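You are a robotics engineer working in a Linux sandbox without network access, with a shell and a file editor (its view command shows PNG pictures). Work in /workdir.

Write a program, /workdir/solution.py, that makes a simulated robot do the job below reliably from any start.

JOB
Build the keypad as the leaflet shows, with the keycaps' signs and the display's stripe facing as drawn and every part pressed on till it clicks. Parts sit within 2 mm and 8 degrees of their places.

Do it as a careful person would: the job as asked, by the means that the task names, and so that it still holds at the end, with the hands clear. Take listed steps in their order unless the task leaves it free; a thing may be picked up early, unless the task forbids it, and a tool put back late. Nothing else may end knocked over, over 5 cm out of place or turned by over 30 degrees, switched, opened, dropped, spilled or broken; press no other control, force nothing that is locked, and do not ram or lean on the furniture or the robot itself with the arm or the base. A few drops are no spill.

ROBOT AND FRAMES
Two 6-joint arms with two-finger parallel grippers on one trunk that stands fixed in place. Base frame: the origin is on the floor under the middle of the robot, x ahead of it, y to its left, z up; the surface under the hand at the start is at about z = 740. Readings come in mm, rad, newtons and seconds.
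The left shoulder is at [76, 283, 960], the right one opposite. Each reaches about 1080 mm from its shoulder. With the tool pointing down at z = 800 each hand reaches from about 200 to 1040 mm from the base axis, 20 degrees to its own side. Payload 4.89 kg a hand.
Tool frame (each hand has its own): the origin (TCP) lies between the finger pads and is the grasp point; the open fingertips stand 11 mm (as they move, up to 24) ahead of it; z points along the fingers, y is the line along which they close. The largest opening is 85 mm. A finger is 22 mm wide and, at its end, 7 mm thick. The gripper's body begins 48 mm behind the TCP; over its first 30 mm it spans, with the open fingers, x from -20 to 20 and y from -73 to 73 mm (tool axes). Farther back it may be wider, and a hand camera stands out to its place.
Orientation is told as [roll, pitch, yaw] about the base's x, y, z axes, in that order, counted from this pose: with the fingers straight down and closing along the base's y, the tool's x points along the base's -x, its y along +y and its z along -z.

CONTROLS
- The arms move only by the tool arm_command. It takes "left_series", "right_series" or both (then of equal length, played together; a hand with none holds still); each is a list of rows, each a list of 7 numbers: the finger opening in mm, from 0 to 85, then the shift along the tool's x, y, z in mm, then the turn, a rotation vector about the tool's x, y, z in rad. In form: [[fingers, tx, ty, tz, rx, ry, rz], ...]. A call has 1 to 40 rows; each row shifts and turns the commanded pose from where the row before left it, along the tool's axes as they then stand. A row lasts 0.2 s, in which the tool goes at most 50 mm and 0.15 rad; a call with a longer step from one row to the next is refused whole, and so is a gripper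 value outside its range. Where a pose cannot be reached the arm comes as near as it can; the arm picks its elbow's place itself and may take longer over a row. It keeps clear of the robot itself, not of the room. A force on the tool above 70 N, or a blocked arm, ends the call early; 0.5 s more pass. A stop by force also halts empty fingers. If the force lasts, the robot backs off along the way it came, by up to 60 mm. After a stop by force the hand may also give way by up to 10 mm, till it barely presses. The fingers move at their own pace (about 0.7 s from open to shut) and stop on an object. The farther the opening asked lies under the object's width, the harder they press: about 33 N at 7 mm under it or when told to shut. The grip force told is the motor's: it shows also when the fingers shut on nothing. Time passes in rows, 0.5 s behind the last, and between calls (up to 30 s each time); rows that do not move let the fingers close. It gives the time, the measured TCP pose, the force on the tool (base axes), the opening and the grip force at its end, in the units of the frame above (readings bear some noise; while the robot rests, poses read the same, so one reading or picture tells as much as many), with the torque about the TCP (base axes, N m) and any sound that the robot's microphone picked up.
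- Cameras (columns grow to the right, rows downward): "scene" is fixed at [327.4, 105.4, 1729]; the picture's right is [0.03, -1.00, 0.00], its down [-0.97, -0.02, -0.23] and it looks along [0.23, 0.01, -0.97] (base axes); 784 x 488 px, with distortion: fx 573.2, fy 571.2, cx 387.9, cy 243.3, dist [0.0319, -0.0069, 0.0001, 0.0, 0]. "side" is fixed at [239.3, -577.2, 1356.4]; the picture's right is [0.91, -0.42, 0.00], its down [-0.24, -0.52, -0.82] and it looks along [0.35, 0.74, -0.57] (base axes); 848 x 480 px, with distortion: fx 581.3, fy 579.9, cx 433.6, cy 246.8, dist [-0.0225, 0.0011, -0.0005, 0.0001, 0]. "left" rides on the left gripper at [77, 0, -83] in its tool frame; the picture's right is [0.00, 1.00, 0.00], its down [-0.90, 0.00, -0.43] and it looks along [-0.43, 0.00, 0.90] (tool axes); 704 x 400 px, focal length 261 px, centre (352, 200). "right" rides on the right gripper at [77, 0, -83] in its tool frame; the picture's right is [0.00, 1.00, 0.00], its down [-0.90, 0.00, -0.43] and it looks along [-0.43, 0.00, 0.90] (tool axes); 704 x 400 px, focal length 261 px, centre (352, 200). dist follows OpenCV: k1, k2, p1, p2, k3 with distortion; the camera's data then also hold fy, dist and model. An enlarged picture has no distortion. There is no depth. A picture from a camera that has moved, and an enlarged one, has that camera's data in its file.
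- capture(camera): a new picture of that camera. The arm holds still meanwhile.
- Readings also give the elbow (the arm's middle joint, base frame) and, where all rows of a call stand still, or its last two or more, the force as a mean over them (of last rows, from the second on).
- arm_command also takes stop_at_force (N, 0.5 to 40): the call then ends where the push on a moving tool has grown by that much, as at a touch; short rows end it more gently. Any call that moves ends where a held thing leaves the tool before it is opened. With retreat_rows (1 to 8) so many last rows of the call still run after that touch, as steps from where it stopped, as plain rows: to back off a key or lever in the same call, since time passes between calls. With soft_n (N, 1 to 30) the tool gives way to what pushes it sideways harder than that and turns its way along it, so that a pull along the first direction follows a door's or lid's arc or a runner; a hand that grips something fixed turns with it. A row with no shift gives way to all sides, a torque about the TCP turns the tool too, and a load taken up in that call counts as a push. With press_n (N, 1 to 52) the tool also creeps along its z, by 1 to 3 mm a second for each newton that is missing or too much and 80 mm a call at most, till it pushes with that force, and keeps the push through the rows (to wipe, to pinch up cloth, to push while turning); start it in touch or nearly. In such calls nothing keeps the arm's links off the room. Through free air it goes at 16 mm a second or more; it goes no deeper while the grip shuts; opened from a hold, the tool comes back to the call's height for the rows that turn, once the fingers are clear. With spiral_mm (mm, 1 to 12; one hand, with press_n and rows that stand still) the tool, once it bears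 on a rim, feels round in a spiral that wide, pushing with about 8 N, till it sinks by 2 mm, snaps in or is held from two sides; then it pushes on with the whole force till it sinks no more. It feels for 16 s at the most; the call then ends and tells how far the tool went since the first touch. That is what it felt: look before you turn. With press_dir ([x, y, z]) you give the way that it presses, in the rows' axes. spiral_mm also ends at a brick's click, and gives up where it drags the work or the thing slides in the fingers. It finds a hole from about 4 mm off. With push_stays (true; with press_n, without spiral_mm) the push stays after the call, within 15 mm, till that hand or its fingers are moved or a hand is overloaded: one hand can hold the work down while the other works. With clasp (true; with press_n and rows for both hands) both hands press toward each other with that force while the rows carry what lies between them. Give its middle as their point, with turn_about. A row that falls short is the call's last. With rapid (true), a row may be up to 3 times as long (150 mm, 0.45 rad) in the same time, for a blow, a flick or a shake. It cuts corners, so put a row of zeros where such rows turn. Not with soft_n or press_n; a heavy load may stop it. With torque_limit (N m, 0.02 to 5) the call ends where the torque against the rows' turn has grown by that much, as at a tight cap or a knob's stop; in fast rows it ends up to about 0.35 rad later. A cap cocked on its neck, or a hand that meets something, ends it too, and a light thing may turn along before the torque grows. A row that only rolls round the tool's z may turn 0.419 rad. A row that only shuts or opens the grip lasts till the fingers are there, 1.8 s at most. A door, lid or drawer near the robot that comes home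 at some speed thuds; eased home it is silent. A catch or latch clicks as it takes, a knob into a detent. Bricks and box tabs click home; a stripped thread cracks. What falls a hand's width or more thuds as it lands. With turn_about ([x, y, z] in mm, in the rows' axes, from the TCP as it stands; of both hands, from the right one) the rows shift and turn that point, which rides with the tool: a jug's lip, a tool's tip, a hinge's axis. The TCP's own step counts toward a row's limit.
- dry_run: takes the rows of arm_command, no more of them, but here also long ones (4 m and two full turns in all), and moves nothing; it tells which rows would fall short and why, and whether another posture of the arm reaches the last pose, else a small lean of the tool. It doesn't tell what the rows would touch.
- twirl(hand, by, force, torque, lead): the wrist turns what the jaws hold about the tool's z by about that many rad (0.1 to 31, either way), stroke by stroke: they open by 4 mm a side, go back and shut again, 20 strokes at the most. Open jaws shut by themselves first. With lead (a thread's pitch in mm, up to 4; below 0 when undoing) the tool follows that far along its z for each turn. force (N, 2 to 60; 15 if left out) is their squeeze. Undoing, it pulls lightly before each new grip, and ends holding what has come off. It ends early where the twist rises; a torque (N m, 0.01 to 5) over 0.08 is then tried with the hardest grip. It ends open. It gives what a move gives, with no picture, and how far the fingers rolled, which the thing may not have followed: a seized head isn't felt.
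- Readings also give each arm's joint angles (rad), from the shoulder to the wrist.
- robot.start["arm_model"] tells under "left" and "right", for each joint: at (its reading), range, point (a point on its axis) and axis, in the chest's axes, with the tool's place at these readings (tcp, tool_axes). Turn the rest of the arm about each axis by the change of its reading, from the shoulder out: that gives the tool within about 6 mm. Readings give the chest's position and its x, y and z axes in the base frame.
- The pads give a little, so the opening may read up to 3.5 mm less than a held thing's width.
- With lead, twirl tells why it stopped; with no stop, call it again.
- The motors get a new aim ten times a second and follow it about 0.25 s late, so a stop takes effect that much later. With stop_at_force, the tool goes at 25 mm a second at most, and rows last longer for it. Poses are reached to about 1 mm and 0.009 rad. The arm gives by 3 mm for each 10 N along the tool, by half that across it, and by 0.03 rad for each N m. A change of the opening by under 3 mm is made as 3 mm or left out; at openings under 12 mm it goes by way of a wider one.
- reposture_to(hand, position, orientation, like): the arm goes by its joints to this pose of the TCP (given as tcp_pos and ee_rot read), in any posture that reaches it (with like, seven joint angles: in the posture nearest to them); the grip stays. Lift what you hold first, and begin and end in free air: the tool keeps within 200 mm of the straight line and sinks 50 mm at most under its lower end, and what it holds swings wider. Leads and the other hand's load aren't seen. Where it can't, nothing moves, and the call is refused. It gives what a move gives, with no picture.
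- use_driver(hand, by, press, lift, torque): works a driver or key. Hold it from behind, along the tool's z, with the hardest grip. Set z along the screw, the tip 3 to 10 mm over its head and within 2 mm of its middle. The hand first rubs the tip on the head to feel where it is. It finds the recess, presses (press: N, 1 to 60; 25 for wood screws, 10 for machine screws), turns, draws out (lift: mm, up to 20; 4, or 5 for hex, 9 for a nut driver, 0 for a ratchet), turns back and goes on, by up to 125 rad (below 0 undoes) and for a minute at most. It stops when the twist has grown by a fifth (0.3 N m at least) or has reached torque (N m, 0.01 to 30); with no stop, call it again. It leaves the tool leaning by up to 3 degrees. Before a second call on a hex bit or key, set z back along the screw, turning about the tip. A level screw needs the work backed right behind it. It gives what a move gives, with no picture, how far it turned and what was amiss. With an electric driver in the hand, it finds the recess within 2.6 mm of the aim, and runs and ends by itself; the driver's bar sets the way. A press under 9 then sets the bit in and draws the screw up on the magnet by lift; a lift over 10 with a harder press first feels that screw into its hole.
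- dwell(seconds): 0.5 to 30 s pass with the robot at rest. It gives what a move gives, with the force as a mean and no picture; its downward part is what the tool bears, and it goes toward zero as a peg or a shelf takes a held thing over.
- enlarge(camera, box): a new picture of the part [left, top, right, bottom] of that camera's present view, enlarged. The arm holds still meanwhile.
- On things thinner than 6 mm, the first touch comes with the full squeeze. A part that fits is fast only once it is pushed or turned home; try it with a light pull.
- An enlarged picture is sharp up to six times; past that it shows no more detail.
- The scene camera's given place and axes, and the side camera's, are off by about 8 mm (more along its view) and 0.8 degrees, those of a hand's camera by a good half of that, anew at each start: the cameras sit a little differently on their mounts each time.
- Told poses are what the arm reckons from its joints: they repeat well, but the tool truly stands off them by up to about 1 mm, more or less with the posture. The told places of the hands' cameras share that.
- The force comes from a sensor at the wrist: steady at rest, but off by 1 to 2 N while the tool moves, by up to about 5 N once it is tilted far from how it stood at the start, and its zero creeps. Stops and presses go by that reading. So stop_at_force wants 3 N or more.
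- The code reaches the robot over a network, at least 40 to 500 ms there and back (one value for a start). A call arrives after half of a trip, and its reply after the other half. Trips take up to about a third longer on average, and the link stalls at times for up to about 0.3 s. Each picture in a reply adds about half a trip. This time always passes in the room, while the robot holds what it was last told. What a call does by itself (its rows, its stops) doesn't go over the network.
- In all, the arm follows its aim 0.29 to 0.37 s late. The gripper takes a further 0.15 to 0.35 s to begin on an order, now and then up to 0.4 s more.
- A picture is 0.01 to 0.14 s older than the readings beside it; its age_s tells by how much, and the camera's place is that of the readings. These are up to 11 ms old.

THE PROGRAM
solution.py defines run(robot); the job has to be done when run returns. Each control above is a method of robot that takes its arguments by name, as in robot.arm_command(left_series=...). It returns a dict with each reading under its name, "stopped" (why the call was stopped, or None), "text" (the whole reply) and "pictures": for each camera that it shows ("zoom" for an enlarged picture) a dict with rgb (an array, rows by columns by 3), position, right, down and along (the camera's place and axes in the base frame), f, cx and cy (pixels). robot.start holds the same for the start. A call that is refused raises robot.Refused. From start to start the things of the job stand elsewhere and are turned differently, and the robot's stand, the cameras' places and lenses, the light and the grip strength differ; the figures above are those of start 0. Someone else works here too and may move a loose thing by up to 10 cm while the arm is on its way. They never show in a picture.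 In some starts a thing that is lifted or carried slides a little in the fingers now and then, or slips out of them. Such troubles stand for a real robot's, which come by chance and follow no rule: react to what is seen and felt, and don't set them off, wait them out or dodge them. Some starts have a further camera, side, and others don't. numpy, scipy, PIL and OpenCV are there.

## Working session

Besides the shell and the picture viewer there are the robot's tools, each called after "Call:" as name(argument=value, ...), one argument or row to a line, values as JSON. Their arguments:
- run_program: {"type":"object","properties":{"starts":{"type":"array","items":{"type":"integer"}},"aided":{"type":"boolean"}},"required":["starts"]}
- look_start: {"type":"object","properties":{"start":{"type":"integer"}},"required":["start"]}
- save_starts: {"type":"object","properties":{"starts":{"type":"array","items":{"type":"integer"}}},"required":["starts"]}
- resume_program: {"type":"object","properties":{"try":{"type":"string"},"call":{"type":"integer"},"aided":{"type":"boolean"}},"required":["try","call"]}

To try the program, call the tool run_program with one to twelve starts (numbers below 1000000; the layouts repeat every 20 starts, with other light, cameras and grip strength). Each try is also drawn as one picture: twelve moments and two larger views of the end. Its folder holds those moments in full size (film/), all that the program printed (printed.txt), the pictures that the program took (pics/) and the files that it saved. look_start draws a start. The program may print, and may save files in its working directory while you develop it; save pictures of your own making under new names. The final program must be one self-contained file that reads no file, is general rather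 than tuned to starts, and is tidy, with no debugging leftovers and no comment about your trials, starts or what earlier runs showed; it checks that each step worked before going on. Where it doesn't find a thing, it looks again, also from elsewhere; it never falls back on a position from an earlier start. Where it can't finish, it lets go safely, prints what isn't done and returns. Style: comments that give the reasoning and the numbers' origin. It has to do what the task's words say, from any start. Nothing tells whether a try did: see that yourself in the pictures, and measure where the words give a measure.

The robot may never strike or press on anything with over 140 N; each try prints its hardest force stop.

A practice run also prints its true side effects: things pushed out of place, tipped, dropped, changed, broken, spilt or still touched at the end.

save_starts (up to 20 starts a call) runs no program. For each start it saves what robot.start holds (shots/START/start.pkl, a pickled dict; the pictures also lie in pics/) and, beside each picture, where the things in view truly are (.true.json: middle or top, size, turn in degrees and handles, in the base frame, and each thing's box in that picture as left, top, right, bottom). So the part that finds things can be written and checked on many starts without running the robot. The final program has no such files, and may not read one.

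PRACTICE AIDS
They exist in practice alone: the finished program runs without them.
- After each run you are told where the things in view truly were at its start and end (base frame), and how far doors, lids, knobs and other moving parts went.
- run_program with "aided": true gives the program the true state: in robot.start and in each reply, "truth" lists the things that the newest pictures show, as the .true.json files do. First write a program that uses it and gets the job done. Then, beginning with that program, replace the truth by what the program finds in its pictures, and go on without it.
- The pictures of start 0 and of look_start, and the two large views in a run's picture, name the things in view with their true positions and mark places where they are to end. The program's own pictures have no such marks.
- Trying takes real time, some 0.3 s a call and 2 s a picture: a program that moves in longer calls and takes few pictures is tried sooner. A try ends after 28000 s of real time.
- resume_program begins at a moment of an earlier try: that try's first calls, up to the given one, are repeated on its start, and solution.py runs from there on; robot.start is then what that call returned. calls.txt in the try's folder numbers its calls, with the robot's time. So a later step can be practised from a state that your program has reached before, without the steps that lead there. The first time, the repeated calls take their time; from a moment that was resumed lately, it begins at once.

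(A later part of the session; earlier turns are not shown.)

```bash
cd /workdir && wc -l src/*.py && cat src/a_geometry.py
```

```text
   194 src/a_geometry.py
   288 src/b2_stray.py
   293 src/b_vision.py
   158 src/c_hand.py
   730 src/d_job.py
    20 src/dbg.py
    28 src/x_drop.py
    24 src/x_inject.py
    16 src/x_lean.py
     9 src/x_misname.py
     7 src/x_offset.py
    36 src/x_resume.py
    31 src/x_side.py
    16 src/x_strip.py
    40 src/x_test1.py
    30 src/x_test2.py
  1920 total
"""Build the keypad of the leaflet: eight switches, the display, eight keycaps, two knobs.

The hand cameras do all the seeing, each calibrated on the case first. Parts are told apart by
colour from high up, and measured close up by laying a model's outline on the picture's edges.
Over its place a part is measured again in the fingers, as is the case; then it is set in and
pressed until it clicks. A part that slips out is searched for, picked up however it lies, and
stood on the table to be taken anew.

Units are mm, rad and N. A pose is a 4 x 4 matrix. A part's origin is the middle of its
underside. The case's is the middle of its plate, with x toward the leaflet's right and y toward
the display.
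"""
import itertools
import math
from dataclasses import dataclass

import cv2
import numpy as np
from numpy.linalg import inv as inverse
from numpy.linalg import norm
from scipy.ndimage import gaussian_filter1d, map_coordinates
from scipy.optimize import least_squares
from scipy.spatial import ConvexHull
from scipy.spatial.transform import Rotation
from scipy.stats import siegelslopes

QUARTER = math.pi / 2
TABLE_Z = 740.0  # as told; each hand then feels the true height of the case's plate
TABLE_EDGE = 310  # nearer to the robot than this, what shows may be the floor or the robot's foot


# ---------------------------------------------------------------- poses

def pose(at=(0, 0, 0), yaw=0.0, pitch=0.0, roll=0.0):
    result = np.eye(4)
    result[:3, :3] = Rotation.from_euler("xyz", (roll, pitch, yaw)).as_matrix()
    result[:3, 3] = at
    return result


def shifted(frame, x=0.0, y=0.0, z=0.0):
    """The pose moved along the base's axes."""
    return pose((x, y, z)) @ frame


def nudged(frame, change):
    """The pose moved along and turned about its own axes: change is (shift, rotation vector)."""
    step = np.eye(4)
    step[:3, :3] = cv2.Rodrigues(np.asarray(change[3:], float))[0]
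    step[:3, 3] = change[:3]
    return frame @ step


def apply(frame, points):
    return np.asarray(points, float) @ frame[:3, :3].T + frame[:3, 3]


def yaw_of(frame):
    return math.atan2(frame[1, 0], frame[0, 0])


def turn_of(frame):
    return Rotation.from_matrix(frame[:3, :3]).as_rotvec()


def wrap(angle, period=2 * math.pi):
    return (angle + period / 2) % period - period / 2


def full_circle(step):
    return np.arange(round(2 * math.pi / step)) * step


def apart(a, b):
    """Distance as seen from above."""
    return math.hypot(a[0] - b[0], a[1] - b[1])


# ---------------------------------------------------------------- the things of the job
# Sizes are from calibrated close-ups of the parts, good to about 0.2 mm.

def level(corners, z):
    return np.c_[np.asarray(corners, float), np.full(len(corners), z)]


def rectangle(width, depth, z=0, middle=(0, 0)):
    return level(np.array([[-1, -1], [1, -1], [1, 1], [-1, 1]]) * (width / 2, depth / 2) + middle, z)


def circle(diameter, z=0, corners=24):
    angles = full_circle(2 * math.pi / corners)
    return level(np.c_[np.cos(angles), np.sin(angles)] * diameter / 2, z)


def drum(diameter, height, corners=24):
    return np.vstack([circle(diameter, z, corners) for z in (0, height)])


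def block(*storeys):
    """A convex solid from (width, depth, z) storeys, its upright edges rounded off by 0.3 mm."""
    return np.vstack([rectangle(w - dw, d - dd, z) for w, d, z in storeys for dw, dd in ((0.6, 0), (0, 0.6))])


def facing(polygon):
    """1 if a level polygon runs anticlockwise as seen from above, else -1."""
    return np.sign(cv2.contourArea(polygon[:, :2].astype("f4"), True))


@dataclass
class Shape:
    solids: list  # convex solids, topmost first: their outlines show
    marks: list  # level polygons, anticlockwise as seen from where they show
    paints: tuple = ()  # of the solids, then of the marks
    piece: float = 2.0  # edges are measured in pieces this long
    slack: float = 0.25  # a piece fits if it lies this near an edge in the picture


@dataclass(eq=False)
class Kind:
    name: str
    shape: Shape
    colours: dict  # mm^2 of each colour that the part shows from high up
    period: float  # it looks the same after this turn (0: after any turn)
    grip_turn: float  # the fingers can take it again after this turn
    width: float  # between the faces that are gripped
    opening: float  # of the fingers on the way down: 5 mm to spare on each side
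    tip_z: float  # height of the fingertips on the part
    radius: float
    height: float
    zoom: float = 5.0  # of a close-up that holds it whole

    def body(self, frame):
        return apply(frame, np.vstack(self.shape.solids))

    def middle(self, frame):
        return apply(frame, (0, 0, self.height / 2))


def keycap(colour, sign, ink, period, colours):
    # With the tips 5.5 mm up the cap, the fingers' thick backs (from 6.5 mm above the tips)
    # pass over the neighbouring caps, while the upright skirt is still held.
    solid = block((17.9, 17.9, 0), (17.9, 17.9, 6.9), (15.7, 15.7, 9.9))
    socket = rectangle(6.4, 6.4, 0.8)[::-1]
    shape = Shape([solid], [level(np.array(sign)[:, :2], 10.4), socket], (colour, ink, colour))
    return Kind(colour + " keycap", shape, colours, period, grip_turn=QUARTER, width=17.5, opening=28,
                tip_z=5.5, radius=12.7, height=10.4)


ARROW = [(4.2, 0), (-3.1, 4.2), (-3.1, -4.2)]  # points along the cap's x
CROSS = [(x * c - y * s, x * s + y * c) for c, s in ((1, 0), (0, 1), (-1, 0), (0, -1))
         for x, y in ((4.5, -1.3), (4.5, 1.3), (1.3, 1.3))]
RED = keycap("red", circle(7.5, 0, 14), "white", QUARTER, dict(red=250, white=25))
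YELLOW = keycap("yellow", ARROW, "black", 4 * QUARTER, dict(gold=380, sign=30))
WHITE = keycap("white", CROSS, "black", QUARTER, dict(white=300, sign=30))
PURPLE = keycap("purple", rectangle(9.1, 2.7), "white", 2 * QUARTER, dict(purple=260, white=40))
BLUE = keycap("blue", ARROW, "white", 4 * QUARTER, dict(blue=260, white=110))
ORANGE = keycap("orange", ARROW, "black", 4 * QUARTER, dict(orange=340, sign=30))
GREEN = keycap("green", ARROW, "white", 4 * QUARTER, dict(green=280, white=20))
BLACK = keycap("black", rectangle(6.8, 6.8), "white", QUARTER, dict(dark=230, white=60))

# The fingers hold a switch's housing with their tips 4.5 to 6.8 mm up: lower they meet the
# flange, higher they ride up the taper.
SWITCH = Kind("switch",
              Shape([block((5.95, 5.95, 11.1), (5.95, 5.95, 13.9), (4.7, 4.7, 15)),
                     block((14.5, 14.5, 6.1), (14.5, 14.5, 8.9), (11.6, 11.6, 11.1)),
                     block((15.5, 15.5, 5), (15.5, 15.5, 6.1)),
                     block((11.5, 11.5, 0), (13.5, 13.5, 1.5), (13.5, 13.5, 5))],
                    [], ("red", "white", "black", "black")),
              dict(white=135, red=22, dark=5), period=QUARTER, grip_turn=QUARTER, width=14.8, opening=25,
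              tip_z=5.6, radius=11.0, height=15.0)
DISPLAY = Kind("display",
               Shape([block((43.9, 21.8, 5), (43.9, 21.8, 12.9)),
                      block((38, 16, 0), (40, 18, 1.4), (40, 18, 5))],
                     [rectangle(40.4, 4.9, 13.8, (0, 7.5))], ("black", "black", "orange"), piece=3.0),
               dict(dark=600, orange=280), period=4 * QUARTER, grip_turn=2 * QUARTER, width=21.9, opening=32,
               tip_z=7.0, radius=24.6, height=13.8, zoom=3.5)
KNOB = Kind("knob", Shape([drum(21.4, 16)], [circle(6.4, 0, 10)[::-1]], ("brass", "brass"), piece=3.0),
            dict(gold=420), period=0.0, grip_turn=QUARTER / 3, width=21.2, opening=32,
            tip_z=7.0, radius=10.8, height=16.0)
KINDS = (SWITCH, DISPLAY, KNOB, RED, YELLOW, WHITE, PURPLE, BLUE, ORANGE, GREEN, BLACK)

CASE_SIZE = (136.2, 112.1)
CASE_HEIGHT = 19.6
KEYS = [(x, y) for y in (-8, -36) for x in (-40.5, -13.5, 13.5, 40.5)]  # back row first
SLOT = (0, 31)
SHAFTS = [(-46, 31), (46, 31)]
HOLES = [rectangle(40.4, 18.4, 0, SLOT)] + [rectangle(14.2, 14.2, 0, key) for key in KEYS]
# The arm's 1 mm of error in height changes so large a thing's size in the picture by 0.5 mm a side.
CASE = Shape([], [rectangle(*CASE_SIZE)] + HOLES, piece=5.0, slack=0.5)

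# The leaflet is an A3 sheet that leans back by 21 degrees on a stand. These are points all over
# it, with 5 mm to spare at each end, from the middle of its foot.
LEAFLET = np.array([(x, y, z) for x, z in (*np.linspace((0, 0), (106, 277), 16), (200, 0))
                    for y in np.linspace(-215, 215, 23)])
```

```bash
cd /workdir && cat src/b2_stray.py
```

```text
# ---------------------------------------------------------------- finding a part that lies anyhow

# Each paint's tint (as from tints) and its spread, taken from close-ups. White differs from the
# plate by little, so the greys are shifted by what the plate shows in the same picture.
PAINTS = dict(wood=((0, 0, -0.1), (0.04, 0.06, 0.35)),
              plate=((-0.17, -0.30, -0.14), (0.025, 0.03, 0.28)),
              wall=((-0.06, -0.13, -0.3), (0.05, 0.07, 0.25)),
              hole=((-0.35, -0.1, -1.1), (0.22, 0.17, 0.6)),
              steel=((-0.15, -0.27, -0.2), (0.04, 0.05, 0.5)),
              white=((-0.11, -0.21, 0), (0.04, 0.05, 0.5)),
              black=((-0.13, -0.23, -1.3), (0.1, 0.14, 0.4)),
              red=((0.95, -0.15, -0.7), (0.25, 0.15, 0.5)),
              orange=((0.49, 0.65, -0.5), (0.1, 0.25, 0.5)),
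              yellow=((0.07, 1.0, -0.3), (0.1, 0.3, 0.5)),
              brass=((0.1, 0.8, -0.3), (0.17, 0.35, 0.6)),
              green=((-0.85, 0.38, -0.7), (0.2, 0.15, 0.5)),
              blue=((-0.6, -0.85, -0.6), (0.15, 0.15, 0.5)),
              purple=((0.25, -0.92, -0.8), (0.12, 0.17, 0.5)))
GREYS = ("plate", "wall", "steel", "white", "black")


def depth_outside(solid, points):
    """How far the points lie outside a convex solid (a little less by its corners)."""
    planes = np.unique(ConvexHull(solid).equations.round(4), axis=0)
    return (points @ planes[:, :3].T + planes[:, 3]).max(-1)


class Skin:
    """Points strewn evenly over a part's surface, with their normals and paints."""

    def __init__(self, kind, count=500):
        shape, hulls = kind.shape, [ConvexHull(solid) for solid in kind.shape.solids]
        self.area = sum(hull.area for hull in hulls) / count  # mm^2 a point
        points, normals, paints = [], [], []
        for hull, paint in zip(hulls, shape.paints):
            a, b, c = hull.points[hull.simplices].transpose(1, 0, 2)
            areas = norm(np.cross(b - a, c - a), axis=1).cumsum() / 2
            ticks = np.arange(0.5, areas[-1] / self.area)
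            face = np.searchsorted(areas, ticks * self.area)
            far, across = np.outer((0.7549, 0.5698), ticks)[..., None] % 1  # the R2 sequence
            strewn = a[face] + np.sqrt(far) * ((b - a)[face] + across * (c - b)[face])
            bare = np.ones(len(ticks), bool)
            for other in hulls:
                bare &= other is hull or depth_outside(other.points, strewn) > 0.05
            points.append(strewn[bare])
            normals.append(hull.equations[face[bare], :3])
            paints += [paint] * bare.sum()
        self.points, self.normals = np.vstack(points), np.vstack(normals)
        for mark, paint in zip(shape.marks, shape.paints[len(hulls):]):
            for n in np.flatnonzero(self.normals[:, 2] * facing(mark) > 0.99):
                if cv2.pointPolygonTest(mark[:, :2].astype("f4"), self.points[n, :2].tolist(), False) > 0:
                    paints[n] = paint
        self.palette, self.paints = np.unique(paints, return_inverse=True)


class Surroundings:
    """What is known to stand on the table: convex solids, each with the paints that it may show."""

    def __init__(self, things, leaflet, table):
        self.things = sorted(things, key=lambda thing: thing[1][:, 2].max())
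        self.leaflet, self.table = leaflet, table

    def room_round(self, middle):
        """A function that tells how far points within 160 mm are from the nearest thing (6 at most)."""
        size = np.array([320, 320, 64])  # of a grid of 1 mm
        corner = np.r_[middle[:2] - 160, self.table - 10]
        field = np.tile(np.minimum(np.arange(size[2], dtype="f4") - 10, 6), (*size[:2], 1))
        for _, solid in self.things:
            low, high = np.clip((solid.min(0) - 6, solid.max(0) + 7) - corner, 0, size).astype(int)
            box = tuple(map(slice, low, high))
            if np.ptp(solid[:, 2]) > 0.1 and (high > low).all():
                grid = np.mgrid[box].transpose(1, 2, 3, 0) + corner
                field[box] = np.minimum(field[box], depth_outside(solid, grid))

        def room(at):
            low = map_coordinates(field, np.moveaxis(at - corner, -1, 0), order=1, mode="nearest")
            return np.minimum(low, depth_outside(self.leaflet, at))  # it is too tall for the grid

        return room

    def evidence(self, view, palette):
        """For each paint and pixel: 1 if it shows that paint rather than what ought to be there,
        -1 for the reverse, 0 if there's no telling. Also the height of what ought to be there."""
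        things = [(("wood",), level([(0, 0)], self.table)), *self.things, (GREYS, self.leaflet)]
        index = np.zeros(view.hidden.shape, "u1")
        for n, (_, solid) in enumerate(self.things, 1):
            cv2.fillConvexPoly(index, view.silhouette(solid), n)
        tint = tints(view)
        ought = {paint: np.array([paint in paints for paints, _ in things])[index] for paint in PAINTS}
        plate = ought["plate"] & (view.hidden == 0)
        cast = (np.median(tint[plate], 0) - PAINTS["plate"][0]) * (1, 1, 0) if plate.sum() > 2000 else 0

        def density(paint):
            usual, spread = PAINTS[paint]
            off = (((tint - usual - cast * (paint in GREYS)) / spread) ** 2).sum(2)
            return (1 + off / 6) ** -4.5 / np.prod(spread)  # Student's t: shade and glare give long tails

        # Outlines are known to about a millimetre, so either side's paint will do near them.
        brush = np.ones((2 * round(0.5 * view.scale()) + 3,) * 2)
        known = np.max([density(paint) * cv2.dilate(where.astype("u1"), brush)
                        for paint, where in ought.items() if where.any()], 0)
        gains = np.array([(seen - known) / (seen + known + 3) for seen in map(density, palette)])
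        heights = np.array([solid[:, 2].max() for _, solid in things])
        return (gains * (view.hidden == 0)).astype("f4"), heights[index]


def suspects(kind, views, around, grid):
    """(strength, point) where on a grid the views show the part's paints and nothing explains them."""
    points = grid.reshape(-1, 3)
    total, count = np.zeros((2, len(points)))
    for view in views:
        gains, heights = around.evidence(view, set(kind.shape.paints))
        blurred = cv2.GaussianBlur(gains.max(0), (0, 0), 4 * view.scale())
        pixels = view.project(points)
        x, y = np.clip(pixels, 0, view.size - 1).astype(int).T
        shown = view.shows(pixels) & (heights[y, x] < points[:, 2] + 9)
        total, count = total + blurred[y, x] * shown, count + shown
    strength = (total / np.maximum(count, 1)).reshape(grid.shape[:2])  # glare moves from view to view
    peaks = (strength > 0.1) & (strength == cv2.dilate(strength, np.ones((9, 9))))
    return zip(strength[peaks], grid[peaks])


def likeness(skin, sights, frames):
    """For each pose, how many mm^2 in the pictures speak for the part lying there, less those against."""
    turned = frames[:, :3, :3].transpose(0, 2, 1).astype("f4")
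    points = skin.points.astype("f4") @ turned + frames[:, None, :3, 3].astype("f4")
    total = np.zeros(len(frames))
    for view, gains, heights in sights:
        toward = (turned @ (view.camera[:3, 3] - frames[:, :3, 3])[..., None])[..., 0]
        shown = toward / norm(toward, axis=1, keepdims=True) @ skin.normals.T
        which, point = np.nonzero(shown > 0.1)
        at = points[which, point]
        x, y = np.clip(view.project(at) + 0.5, 0, view.size - 1).astype(int).T
        gain = gains[skin.paints[point], y, x]
        gain[(gain < 0) & (at[:, 2] < heights[y, x])] *= 0.2  # there the part may be hidden
        total += np.bincount(which, gain * shown[which, point], len(frames))
    return total * skin.area / len(sights)


def bore_shows(views, frame):
    """Above 0 if a knob's underside, where it is in sight, has the dark bore that its top lacks."""
    total = 0
    for view in views:
        eye = apply(inverse(frame), view.camera[:3, 3])
        rings = [view.project(apply(frame, circle(diameter))).astype(int) for diameter in (3, 13)]
        if -eye[2] > 0.2 * norm(eye) and view.shows(rings[1]).all():
            middle, rim = (np.median(view.lab[ring[:, 1], ring[:, 0], 0]) + 1 for ring in rings)
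            total += math.log(rim / middle) - 0.2
    return total


def find_pose(kind, views, around, near, dice):
    """The pose of a part that lies near a point, any way up, and its fit by colour and by outline.

    Thousands of random poses are scored by colour. The best are jostled, ever more gently,
    and the last few are laid on the edges. Then all is done again from where that ended.
    """
    skin, room = Skin(kind), around.room_round(near)
    sights = [(view, *around.evidence(view, skin.palette)) for view in views]
    middle = pose((0, 0, kind.height / 2))

    def score(frames):
        sunk = -room(skin.points[::6] @ frames[:, :3, :3].transpose(0, 2, 1) + frames[:, None, :3, 3])
        mm2 = likeness(skin, sights, frames) - 6 * skin.area * np.clip((sunk - 1) / 8, 0, 0.5).sum(1)
        return mm2 / (skin.area * len(skin.points) / 4)  # a quarter of a surface shows at a time

    def jostled(frames, shift, turn):
        steps = np.tile(np.eye(4), (len(frames), 1, 1))
        steps[:, :3, :3] = Rotation.from_rotvec(dice.normal(0, turn, (len(frames), 3))).as_matrix()
        steps[:, :3, 3] = dice.normal(0, shift, (len(frames), 3))
        return frames @ middle @ steps @ inverse(middle)

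    results = []
    for spread in (9, 3, 3):
        frames = jostled(np.tile(pose(near) @ inverse(middle), (4000, 1, 1)), spread, 3)
        scores = score(frames)
        for kept, shift in zip((300, 150, 100, 60, 40, 30, 20, 12), (3, 2, 1.5, 1.2, 1, 0.8, 0.6, 0.4)):
            frames = frames[np.argsort(-scores)[:kept]]
            tries = jostled(np.repeat(frames, 1800 // kept, 0), shift, shift / 7).reshape(kept, -1, 4, 4)
            tries[:, 0] = frames
            scores = score(tries.reshape(-1, 4, 4)).reshape(kept, -1)
            frames, scores = tries[np.arange(kept), scores.argmax(1)], scores.max(1)
        for frame in frames:
            frame, share = fit(views, kind.shape, frame, (1.5, 1.5, 1.5, 0.15, 0.15, 0.15), 1.6)
            results.append((frame, score(frame[None])[0], share))
        frame, colour, share = max(results, key=lambda result: result[1] + result[2])
        near = kind.middle(frame)
        print("   pose", P6(frame @ middle), round(colour, 2), round(share, 2))  #DBG
        if colour < -0.1 or (share > 0.6 and spread < 9):  # plainly not there, or plainly found
            break
    flipped = frame @ pose((0, 0, kind.height), roll=math.pi)
    if kind is KNOB and bore_shows(views, flipped) > bore_shows(views, frame):
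        frame = flipped
    return frame, colour, share


# ---------------------------------------------------------------- gripping a part that lies anyhow

LEAN_BACK, LEAN_OVER = math.radians(-35), math.radians(65)  # farther, camera or wrist meet the table


def righting(held):
    """The lean at which to set a held part down, and a cost for what is then left to do.

    A part that ends within 35 degrees of upright falls on its foot. One that can't be brought
    so far is stood on its side (92 degrees, as a keycap rests), to be taken a second time.
    """
    if abs(held[1, 2]) > 0.7:  # held by top and underside: no lean turns it up
        return 0.0, 8.0
    tilt = wrap(math.atan2(-held[0, 2], held[2, 2]) - 0.6) + 0.6  # toward the camera
    options = []
    for rest, cost, slack in ((0, 0, math.radians(35)), (math.radians(92), 4, 0.1)):
        lean = np.clip(tilt - rest, LEAN_BACK / 2, LEAN_OVER)
        left = abs(tilt - rest - lean)
        options.append((lean, cost + 3 * left + 4 * (left > slack)))
    return min(options, key=lambda option: option[1])


def hand_cloud(width, opening):
    """Points on the hand's underside and flanks, with all that the fingers sweep as they close."""
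    points = []
    for z in np.r_[0:24:2, 24:45:3]:
        outer = opening / 2 + np.interp(z, (3, 6, 12, 30, 36), (7, 11, 14, 15, 20))
        points += [(x, y, z) for x in np.linspace(-11, 11, 9) for y in np.linspace(width / 2, outer, 5)
                   if z == 0 or abs(x) == 11 or y == outer]
    points += [(x, y, z) for x, z, half in ((-20, 70, 65), (20, 70, 65), (-100, 88, 30), (54, 112, 20))
               for y in np.linspace(0, half, 6)]  # the gripper's body, the camera, the wrist
    return np.vstack([points, np.array(points) * (1, -1, 1)])


def closing_poses(kind, frame):
    """Poses at a part's middle whose fingers close on opposite faces, along a line not too steep."""
    if kind is KNOB:  # round: close level, or nearly so
        frame = frame @ pose(yaw=math.atan2(frame[2, 1], frame[2, 0]))
    lines = [(math.cos(a), math.sin(a), 0) for a in full_circle(min(kind.grip_turn, QUARTER))]
    return [pose(kind.middle(frame), math.atan2(-x, y), roll=math.asin(z))
            for x, y, z in np.array(lines + [(0, 0, 1), (0, 0, -1)]) @ frame[:3, :3].T if abs(z) < 0.75]


def free_grasps(kind, frame, room):
    """Grasps of a part however it lies, each as (cost, pose, opening, width, room for the hand).

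    For each closing line and lean, the fingers take the place with most room and hold. The
    costs count a further round of taking and setting down as 4.
    """
    skin = Skin(kind, 1500)
    places = np.array([(x, 0, z) for x in np.arange(-16, 16.1, 1.5) for z in np.arange(-10, 18, 1.0)])
    leans = (LEAN_BACK, -0.45, -0.25, 0, 0.25, 0.5)
    for closing, lean in itertools.product(closing_poses(kind, frame), leans):
        base = closing @ pose(pitch=lean)
        points = apply(inverse(base) @ frame, skin.points)
        width = np.ptp(points[:, 1])
        hold = 1  # the share of the lesser face that the pads cover
        for side in (-1, 1):
            face = points[side * points[:, 1] > (side * points[:, 1]).max() - 1.1]
            covered = (abs(face[:, 0] - places[:, :1]) < 10) & (face[:, 2] > places[:, 2:] + 1)
            hold = np.minimum(hold, covered.mean(1))
        enough = hold > (0.55 if kind is KNOB else 0.15)  # a round thing held off its middle squirts out
        if not enough.any():
            continue
        spots, hold = places[enough], hold[enough]
        set_down, to_do = righting(inverse(base) @ frame)
        # Set down, the part should reach the table before the finger's corner does.
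        upward = pose(pitch=set_down)[2, :3]
        fall = (points @ upward).min() - (spots @ upward - 11 * abs(upward[0])) + 1
        for spare, cramped in ((10, 0), (4.5, 1)):
            gap = room(apply(base, spots[:, None] + hand_cloud(width, width + spare))).min(1)
            costs = (to_do + cramped + 0.5 * abs(lean) + 2 * abs(closing[2, 1]) + 0.5 * np.maximum(fall, 0)
                     + 8 * np.maximum(0.6 - hold, 0) + 0.03 * abs(spots[:, 0])
                     + np.maximum(2.5 - gap, 0) + 8 * np.maximum(1 - gap, 0))
            n = costs.argmin()
            DBG["grasp"][round(costs[n], 4)] = np.array([np.degrees(lean), np.degrees(set_down), to_do, *spots[n][::2], hold[n], gap[n], fall[n], spare])  #DBG
            yield costs[n], base @ pose(spots[n]), width + spare, width, gap[n]


def free_pushes(kind, frame, room):
    """Ways to push a part 25 mm with the flank of the shut fingers, each as (cost, start, end)."""
    body, middle, fingers = apply(frame, Skin(kind).points), kind.middle(frame), hand_cloud(0, 0)
    for yaw, depth, aside, sense in itertools.product(full_circle(QUARTER / 6), (2, 4), (-5, 0, 5), (-1, 1)):
        way, tips = sense * pose(yaw=yaw)[:3, 0], body[:, 2].max() - depth
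        behind = ((body[body[:, 2] > tips] - middle) @ way).min() - 14  # half a finger, and 3 mm
        start = pose((*(middle + behind * way)[:2], tips), yaw) @ pose((0, aside, 0))
        gap = min(room(apply(start, fingers) + along * way).min() for along in (0, 14, 28))
        ahead = room(body + np.array([4, 8, 16, 25])[:, None, None] * way)  # the part's room on its way
        cost = 8 * max(1 - gap, 0) + 20 * np.maximum(-ahead, 0).mean() - ahead.mean() + 0.1 * abs(aside)
        yield cost, start, shifted(start, *(28 * way))
```

```bash
cd /workdir && cat src/b_vision.py
```

```text
# ---------------------------------------------------------------- measuring in a picture

class View:
    """A picture of a hand camera, with the pose of the hand that took it."""

    def __init__(self, picture, hand):
        self.rgb = picture["rgb"]
        self.lab = cv2.cvtColor(self.rgb.astype("f4") / 255, cv2.COLOR_RGB2Lab)
        self.size = np.array(self.rgb.shape[1::-1])
        self.f = picture["f"]
        self.centre = np.array([picture["cx"], picture["cy"]]) - 0.5  # to pixel middles
        self.hand, self.hand_pose = hand, hand.pose.copy()
        self.hidden = np.zeros(self.rgb.shape[:2], "u1")
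        for finger in hand.fingers():
            self.hide(apply(self.hand_pose, finger))

    @property
    def camera(self):
        return self.hand_pose @ self.hand.mount

    def project(self, points):
        camera = self.camera
        local = (points - camera[:3, 3]) @ camera[:3, :3]
        return local[..., :2] / np.maximum(local[..., 2:], 1) * self.f + self.centre

    def on_level(self, pixels, z):
        """Where the rays through these pixels meet the height z."""
        camera = self.camera
        flat = (np.asarray(pixels, float) - self.centre) / self.f
        rays = flat @ camera[:3, :2].T + camera[:3, 2]
        return camera[:3, 3] + rays * (z - camera[2, 3]) / rays[..., 2:]

    def scale(self, point=None):
        """Pixels per mm at this point, or on the table in the picture's middle."""
        camera = self.camera
        point = self.on_level(self.size / 2, TABLE_Z) if point is None else point
        return self.f / max((point - camera[:3, 3]) @ camera[:3, 2], 1)

    def silhouette(self, solid):
        """The outline (pixels) round those of a convex solid's points that are before the camera."""
        ahead = solid[apply(inverse(self.camera), solid)[:, 2] > 30]
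        pixels = self.project(ahead) if len(ahead) else [(-9, -9)]
        return cv2.convexHull(np.clip(pixels, -9000, 9000).astype("i4"))

    def hide(self, solid):
        """Take no edge from what this convex solid covers, nor from just beside it."""
        hull = self.silhouette(solid)
        cv2.fillConvexPoly(self.hidden, hull, 1)
        cv2.polylines(self.hidden, [hull], True, 1, 7)

    def contains(self, pixels):
        return ((pixels > 6) & (pixels < self.size - 7)).all(-1)

    def shows(self, pixels):
        x, y = np.clip(pixels, 0, self.size - 1).astype(int).T
        return self.contains(pixels) & (self.hidden[y, x] == 0)


class Overhead(View):
    """A view redrawn as from straight above, 2 mm a pixel: true for all at the middle's height."""

    camera = None

    def __init__(self, view, middle, radius):
        self.camera, self.f = pose(middle + (0, 0, 1000), roll=math.pi), 500
        self.size = np.array([round(radius)] * 2)
        self.centre = self.size / 2
        pixels = view.project(self.on_level(np.indices(self.size)[::-1].transpose(1, 2, 0), middle[2]))
        smooth = cv2.GaussianBlur(view.lab, (0, 0), 0.7 * view.scale(middle))
        self.lab = cv2.remap(smooth, pixels.astype("f4"), None, cv2.INTER_LINEAR,
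                             borderMode=cv2.BORDER_REPLICATE)
        self.hidden = (~view.shows(pixels.reshape(-1, 2))).reshape(self.size).astype("u1")


def outline(view, shape, frame, covered_too=False):
    """The two ends (in the shape's frame) of each short piece of edge that the view shows."""
    starts, ends, hulls = [], [], []
    eye = apply(inverse(frame), view.camera[:3, 3])
    for index, corners in enumerate(shape.solids[::1 if eye[2] > 0 else -1] + shape.marks):
        solid = index < len(shape.solids)
        if solid:
            pixels = view.project(apply(frame, corners)).astype("f4")
            order = cv2.convexHull(pixels, returnPoints=False)[:, 0]
            corners = corners[order]
        elif facing(corners) * (eye - corners[0])[2] < 0.2 * norm(eye):  # seen edge on, or from behind
            continue
        sides = np.roll(corners, -1, 0) - corners
        lengths = norm(sides, axis=1)
        counts = np.where(lengths < 0.9, 0, np.maximum(1, np.rint(lengths / shape.piece))).astype(int)
        side = np.repeat(np.arange(len(corners)), counts)
        step = sides[side] / counts[side, None]
        middle = corners[side] + step * (np.concatenate([np.arange(n) for n in counts]) + 0.5)[:, None]
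        spots = view.project(apply(frame, middle))
        seen = view.contains(spots) if covered_too else view.shows(spots)
        if solid:
            for nearer in hulls:
                seen &= [cv2.pointPolygonTest(nearer, spot, True) < -2 for spot in spots.tolist()]
            hulls.append(pixels[order])
        starts.append((middle - 0.4 * step)[seen])
        ends.append((middle + 0.4 * step)[seen])
    return np.vstack(starts), np.vstack(ends)


def search(view, shape, frames, radius):
    """Of these poses, each shifted level by up to radius, the one that lies best on edges."""
    scale = view.scale(frames[0][:3, 3])
    stride = max(1, round(radius * scale / 45))  # keeps the shifts to about 90 x 90
    steps = math.ceil(radius * scale / stride)
    smooth = cv2.GaussianBlur(view.lab, (0, 0), max(1.2, stride, 0.25 * scale))
    dx, dy = (cv2.Sobel(smooth, cv2.CV_32F, *order) for order in ((1, 0), (0, 1)))
    pad = steps * stride
    strength = []
    for angle in np.arange(8) * math.pi / 8:
        # The root keeps a few strong edges from outvoting many weak ones.
        across = np.sqrt(norm(dx * math.cos(angle) + dy * math.sin(angle), axis=2))
        strength.append(np.pad(across * (view.hidden == 0), pad))
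    best, best_score = frames[0], 0
    for frame in frames:
        a, b = (view.project(apply(frame, end)) for end in outline(view, shape, frame, True))
        ways = np.rint((np.arctan2(*(b - a).T[::-1]) + QUARTER) / (math.pi / 8)).astype(int) % 8
        score = np.zeros((2 * steps + 1,) * 2, "f4")
        for way, (x, y) in zip(ways, np.rint((a + b) / 2).astype(int)):
            score += strength[way][y:y + 2 * pad + 1:stride, x:x + 2 * pad + 1:stride]
        score /= len(a) + 5
        if score.max() > best_score:
            row, column = np.unravel_index(score.argmax(), score.shape)
            pixel = view.project(frame[:3, 3]) + np.array([column, row]) * stride - pad
            best, best_score = frame.copy(), score.max()
            best[:3, 3] = view.on_level(pixel, frame[2, 3])
    return best


class Edges:
    """For each piece of a shape's outline, the colour edge within reach (pixels) of it in one view."""

    def __init__(self, view, shape, frame, reach):
        starts, ends = outline(view, shape, frame)
        self.view, self.expected = view, len(starts)
        self.points, self.pixels, self.normals = np.zeros((0, 3)), np.zeros((0, 2)), np.zeros((0, 2))
        if not self.expected:
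            return
        a, b = view.project(apply(frame, starts)), view.project(apply(frame, ends))
        normals = (b - a)[:, ::-1] * (1, -1) / norm(b - a, axis=1, keepdims=True)
        offsets = np.arange(-reach - 3, reach + 3.01, 0.5)
        along = a[:, None] + (b - a)[:, None] * np.linspace(0, 1, 5)[:, None]
        samples = along[:, :, None] + normals[:, None, None] * offsets[:, None]
        profiles = cv2.remap(view.lab, samples.reshape(-1, len(offsets), 2).astype("f4"), None,
                             cv2.INTER_LINEAR, borderMode=cv2.BORDER_REPLICATE)
        profiles = profiles.reshape(len(a), 5, -1, 3).mean(1)
        slope = 2 * norm(gaussian_filter1d(profiles, 2, axis=1, order=1), axis=2)
        peaks = (slope >= np.roll(slope, 1, 1)) & (slope >= np.roll(slope, -1, 1)) & (abs(offsets) <= reach)
        nearness = np.exp(-0.5 * (offsets / (0.8 * reach)) ** 2)
        rows, peak = np.arange(len(a)), np.maximum((slope * peaks * nearness).argmax(1), 1)
        before, top, after = (slope[rows, peak + k] for k in (-1, 0, 1))  # a parabola gives the fraction
        offset = offsets[peak] + 0.25 * (before - after) / np.minimum(before - 2 * top + after, -1e-6)
        found = peaks[rows, peak] & (top > 1.2)  # Lab units per pixel; grain and wood stay under it
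        self.points = ((starts + ends) / 2)[found]
        self.pixels = ((a + b) / 2 + normals * offset[:, None])[found]
        self.normals = normals[found]

    def misses(self, frame):
        """How far (pixels) the outline at this pose lies from the edges."""
        return ((self.view.project(apply(frame, self.points)) - self.pixels) * self.normals).sum(1)


def fit(views, shape, frame, doubt, reach=1.2):
    """Refine a pose on the edges within reach (mm); also give the share of outline that fits.

    doubt says how far the pose may be off along and about its own axes; 0 holds that fixed.
    """
    doubt = np.asarray(doubt, float)
    free = doubt > 0
    start, change = frame, np.zeros(6)

    def errors(values):
        change[free] = values
        trial = nudged(start, change)
        return np.concatenate([each.misses(trial) for each in edges] + [values / doubt[free]])

    for narrowing in (1, 0.6, 0.35, 0.25):
        edges = [Edges(view, shape, frame, max(2.0, narrowing * reach * view.scale(frame[:3, 3])))
                 for view in views]
        change[free] = least_squares(errors, change[free], loss="cauchy", f_scale=1.5 * narrowing + 0.3,
                                     x_scale=doubt[free], max_nfev=20).x
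        frame = nudged(start, change)
    good = sum((abs(each.misses(frame)) < max(1.0, shape.slack * each.view.scale(frame[:3, 3]))).sum()
               for each in edges)
    return frame, good / max(sum(each.expected for each in edges), 12)


# ---------------------------------------------------------------- telling parts by colour

WOOD = np.array([0.16, 0.32, 5.0], "f4")  # the table's tint in plain light


def tints(view):
    """log(red / green), log(green / blue) and log brightness, less those of the wood around.

    That takes out the camera's cast and the light's fall-off.
    """
    log = np.log(cv2.GaussianBlur(view.rgb.astype("f4"), (0, 0), 0.8) + 4)
    tint = np.dstack([log[..., 0] - log[..., 1], log[..., 1] - log[..., 2], log.mean(2)])
    woody = (abs(tint - WOOD) < (0.14, 0.16, 1.2)).all(2)
    usual = np.median(tint[woody], 0) if woody.sum() > 500 else WOOD
    wood = (norm((tint - usual)[..., :2], axis=2) < 0.1) & (tint[..., 2] > usual[2] - 0.7)

    def spread(image):
        small = cv2.resize(image.astype("f4"), None, fx=1 / 8, fy=1 / 8, interpolation=cv2.INTER_AREA)
        return cv2.GaussianBlur(small, (0, 0), 4)

    local = (spread(tint * wood[..., None]) + 0.002 * usual) / (spread(wood)[..., None] + 0.002)
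    return tint - cv2.resize(local, tuple(view.size))


def colour_masks(tint):
    """Limits halfway between the parts' tints. Gold covers yellow and brass, also in glare."""
    a, b, light = tint.transpose(2, 0, 1)
    glare = (light > 0.15) & (a < -0.08) & (b > -0.08)
    return dict(red=(a > 0.4) & (b < 0.15 * a),
                orange=(a > 0.27) & (b > 0.2 * a) & (a > 0.4 * b),
                gold=((b > 0.22) & (a > -0.3) & (a < 0.4 * b)) | glare,
                green=(a < -0.4) & (b > 0),
                blue=(b < -0.55) & (a < -0.22),
                purple=(b < -0.55) & (a > 0.03),
                white=(abs(a + 0.14) < 0.16) & (b < -0.13) & (b > -0.5) & (light > -0.4),
                dark=(light < -0.75) & (abs(a + 0.1) < 0.3) & (abs(b + 0.2) < 0.35))


@dataclass(eq=False)
class Sighting:
    kind: Kind
    at: np.ndarray


def patches(view):
    """Each patch that isn't wood, as its rim in pixels; with the picture's tints and colours."""
    tint = tints(view)
    masks = colour_masks(tint)
    foreign = np.any(list(masks.values()), 0) | (tint[..., 1] < -0.15)
    foreign = cv2.morphologyEx(foreign.astype("u1"), cv2.MORPH_CLOSE, np.ones((3, 3)))
    rims = cv2.findContours(foreign * (view.hidden == 0), cv2.RETR_EXTERNAL, cv2.CHAIN_APPROX_NONE)[0]
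    return [rim[:, 0] for rim in rims if len(rim) >= 12], tint, masks


def large_patches(views):
    """The patches on the table that outsize any part, as (view, rim at table height, middle, sides)."""
    for view in views:
        for rim in patches(view)[0]:
            flat = view.on_level(rim, TABLE_Z)[:, :2]
            middle, sides, _ = cv2.minAreaRect(flat.astype("f4"))
            if max(sides) > 90 and min(sides) > 20 and abs(middle[1]) < 450 and middle[0] > TABLE_EDGE - 30:
                yield view, flat, middle, sides


def find_leaflet(views):
    """Points all over the leaflet. Its foot is the near side of the long patches at the table's back."""
    rims = [flat for _, flat, middle, sides in large_patches(views) if max(sides) > 200 and middle[0] > 650]
    if not rims:
        return LEAFLET + (2000, 0, TABLE_Z)  # what a survey doesn't show is out of the hands' way
    x, y = np.vstack(rims).T
    strips = np.unique(y // 10) * 10 + 5
    slope, offset = siegelslopes([x[abs(y - strip) <= 5].min() for strip in strips], strips)
    foot = y[abs(x - offset - slope * y) < 5]
    middle = (foot.min() + foot.max()) / 2
    return apply(pose((offset + slope * middle, middle, TABLE_Z), -math.atan(slope)), LEAFLET)


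def sightings(view):
    """The loose parts that lie whole in the view, named by how much of each colour they show."""
    def flat(pixels):
        return view.on_level(pixels, TABLE_Z + 7)[:, :2].astype("f4")  # halfway up a part

    rims, tint, masks = patches(view)
    result = []
    for rim in rims:
        middle, sides, _ = cv2.minAreaRect(flat(rim))
        if max(sides) > 65 or min(sides) < 9 or not view.shows(rim).all():
            continue
        inside = cv2.fillConvexPoly(np.zeros_like(view.hidden), cv2.convexHull(rim), 1) > 0
        area = cv2.contourArea(cv2.convexHull(flat(rim)))
        shown = {name: mask[inside].mean() * area for name, mask in masks.items()}
        # A dark sign is too small to keep its tint, but it dims the middle of a bright top.
        x, y = view.project(circle(4, 0, 8) + (*middle, TABLE_Z + 9)).astype(int).T
        dimming = np.percentile(tint[..., 2][inside], 75) - tint[y, x, 2].min()
        shown["sign"] = 30 * (dimming > 0.6 and shown["dark"] < 0.2 * area)
        kind = min(KINDS, key=lambda k: sum((math.sqrt(shown[name]) - math.sqrt(k.colours.get(name, 0))) ** 2
                                            for name in shown))
        alone = cv2.contourArea(cv2.convexHull(flat(view.project(kind.body(pose((*middle, TABLE_Z)))))))
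        if area < 1.4 * alone:  # blur adds up to a fifth, a part that touches it a half or more
            result.append(Sighting(kind, np.array(middle)))
    return result
```

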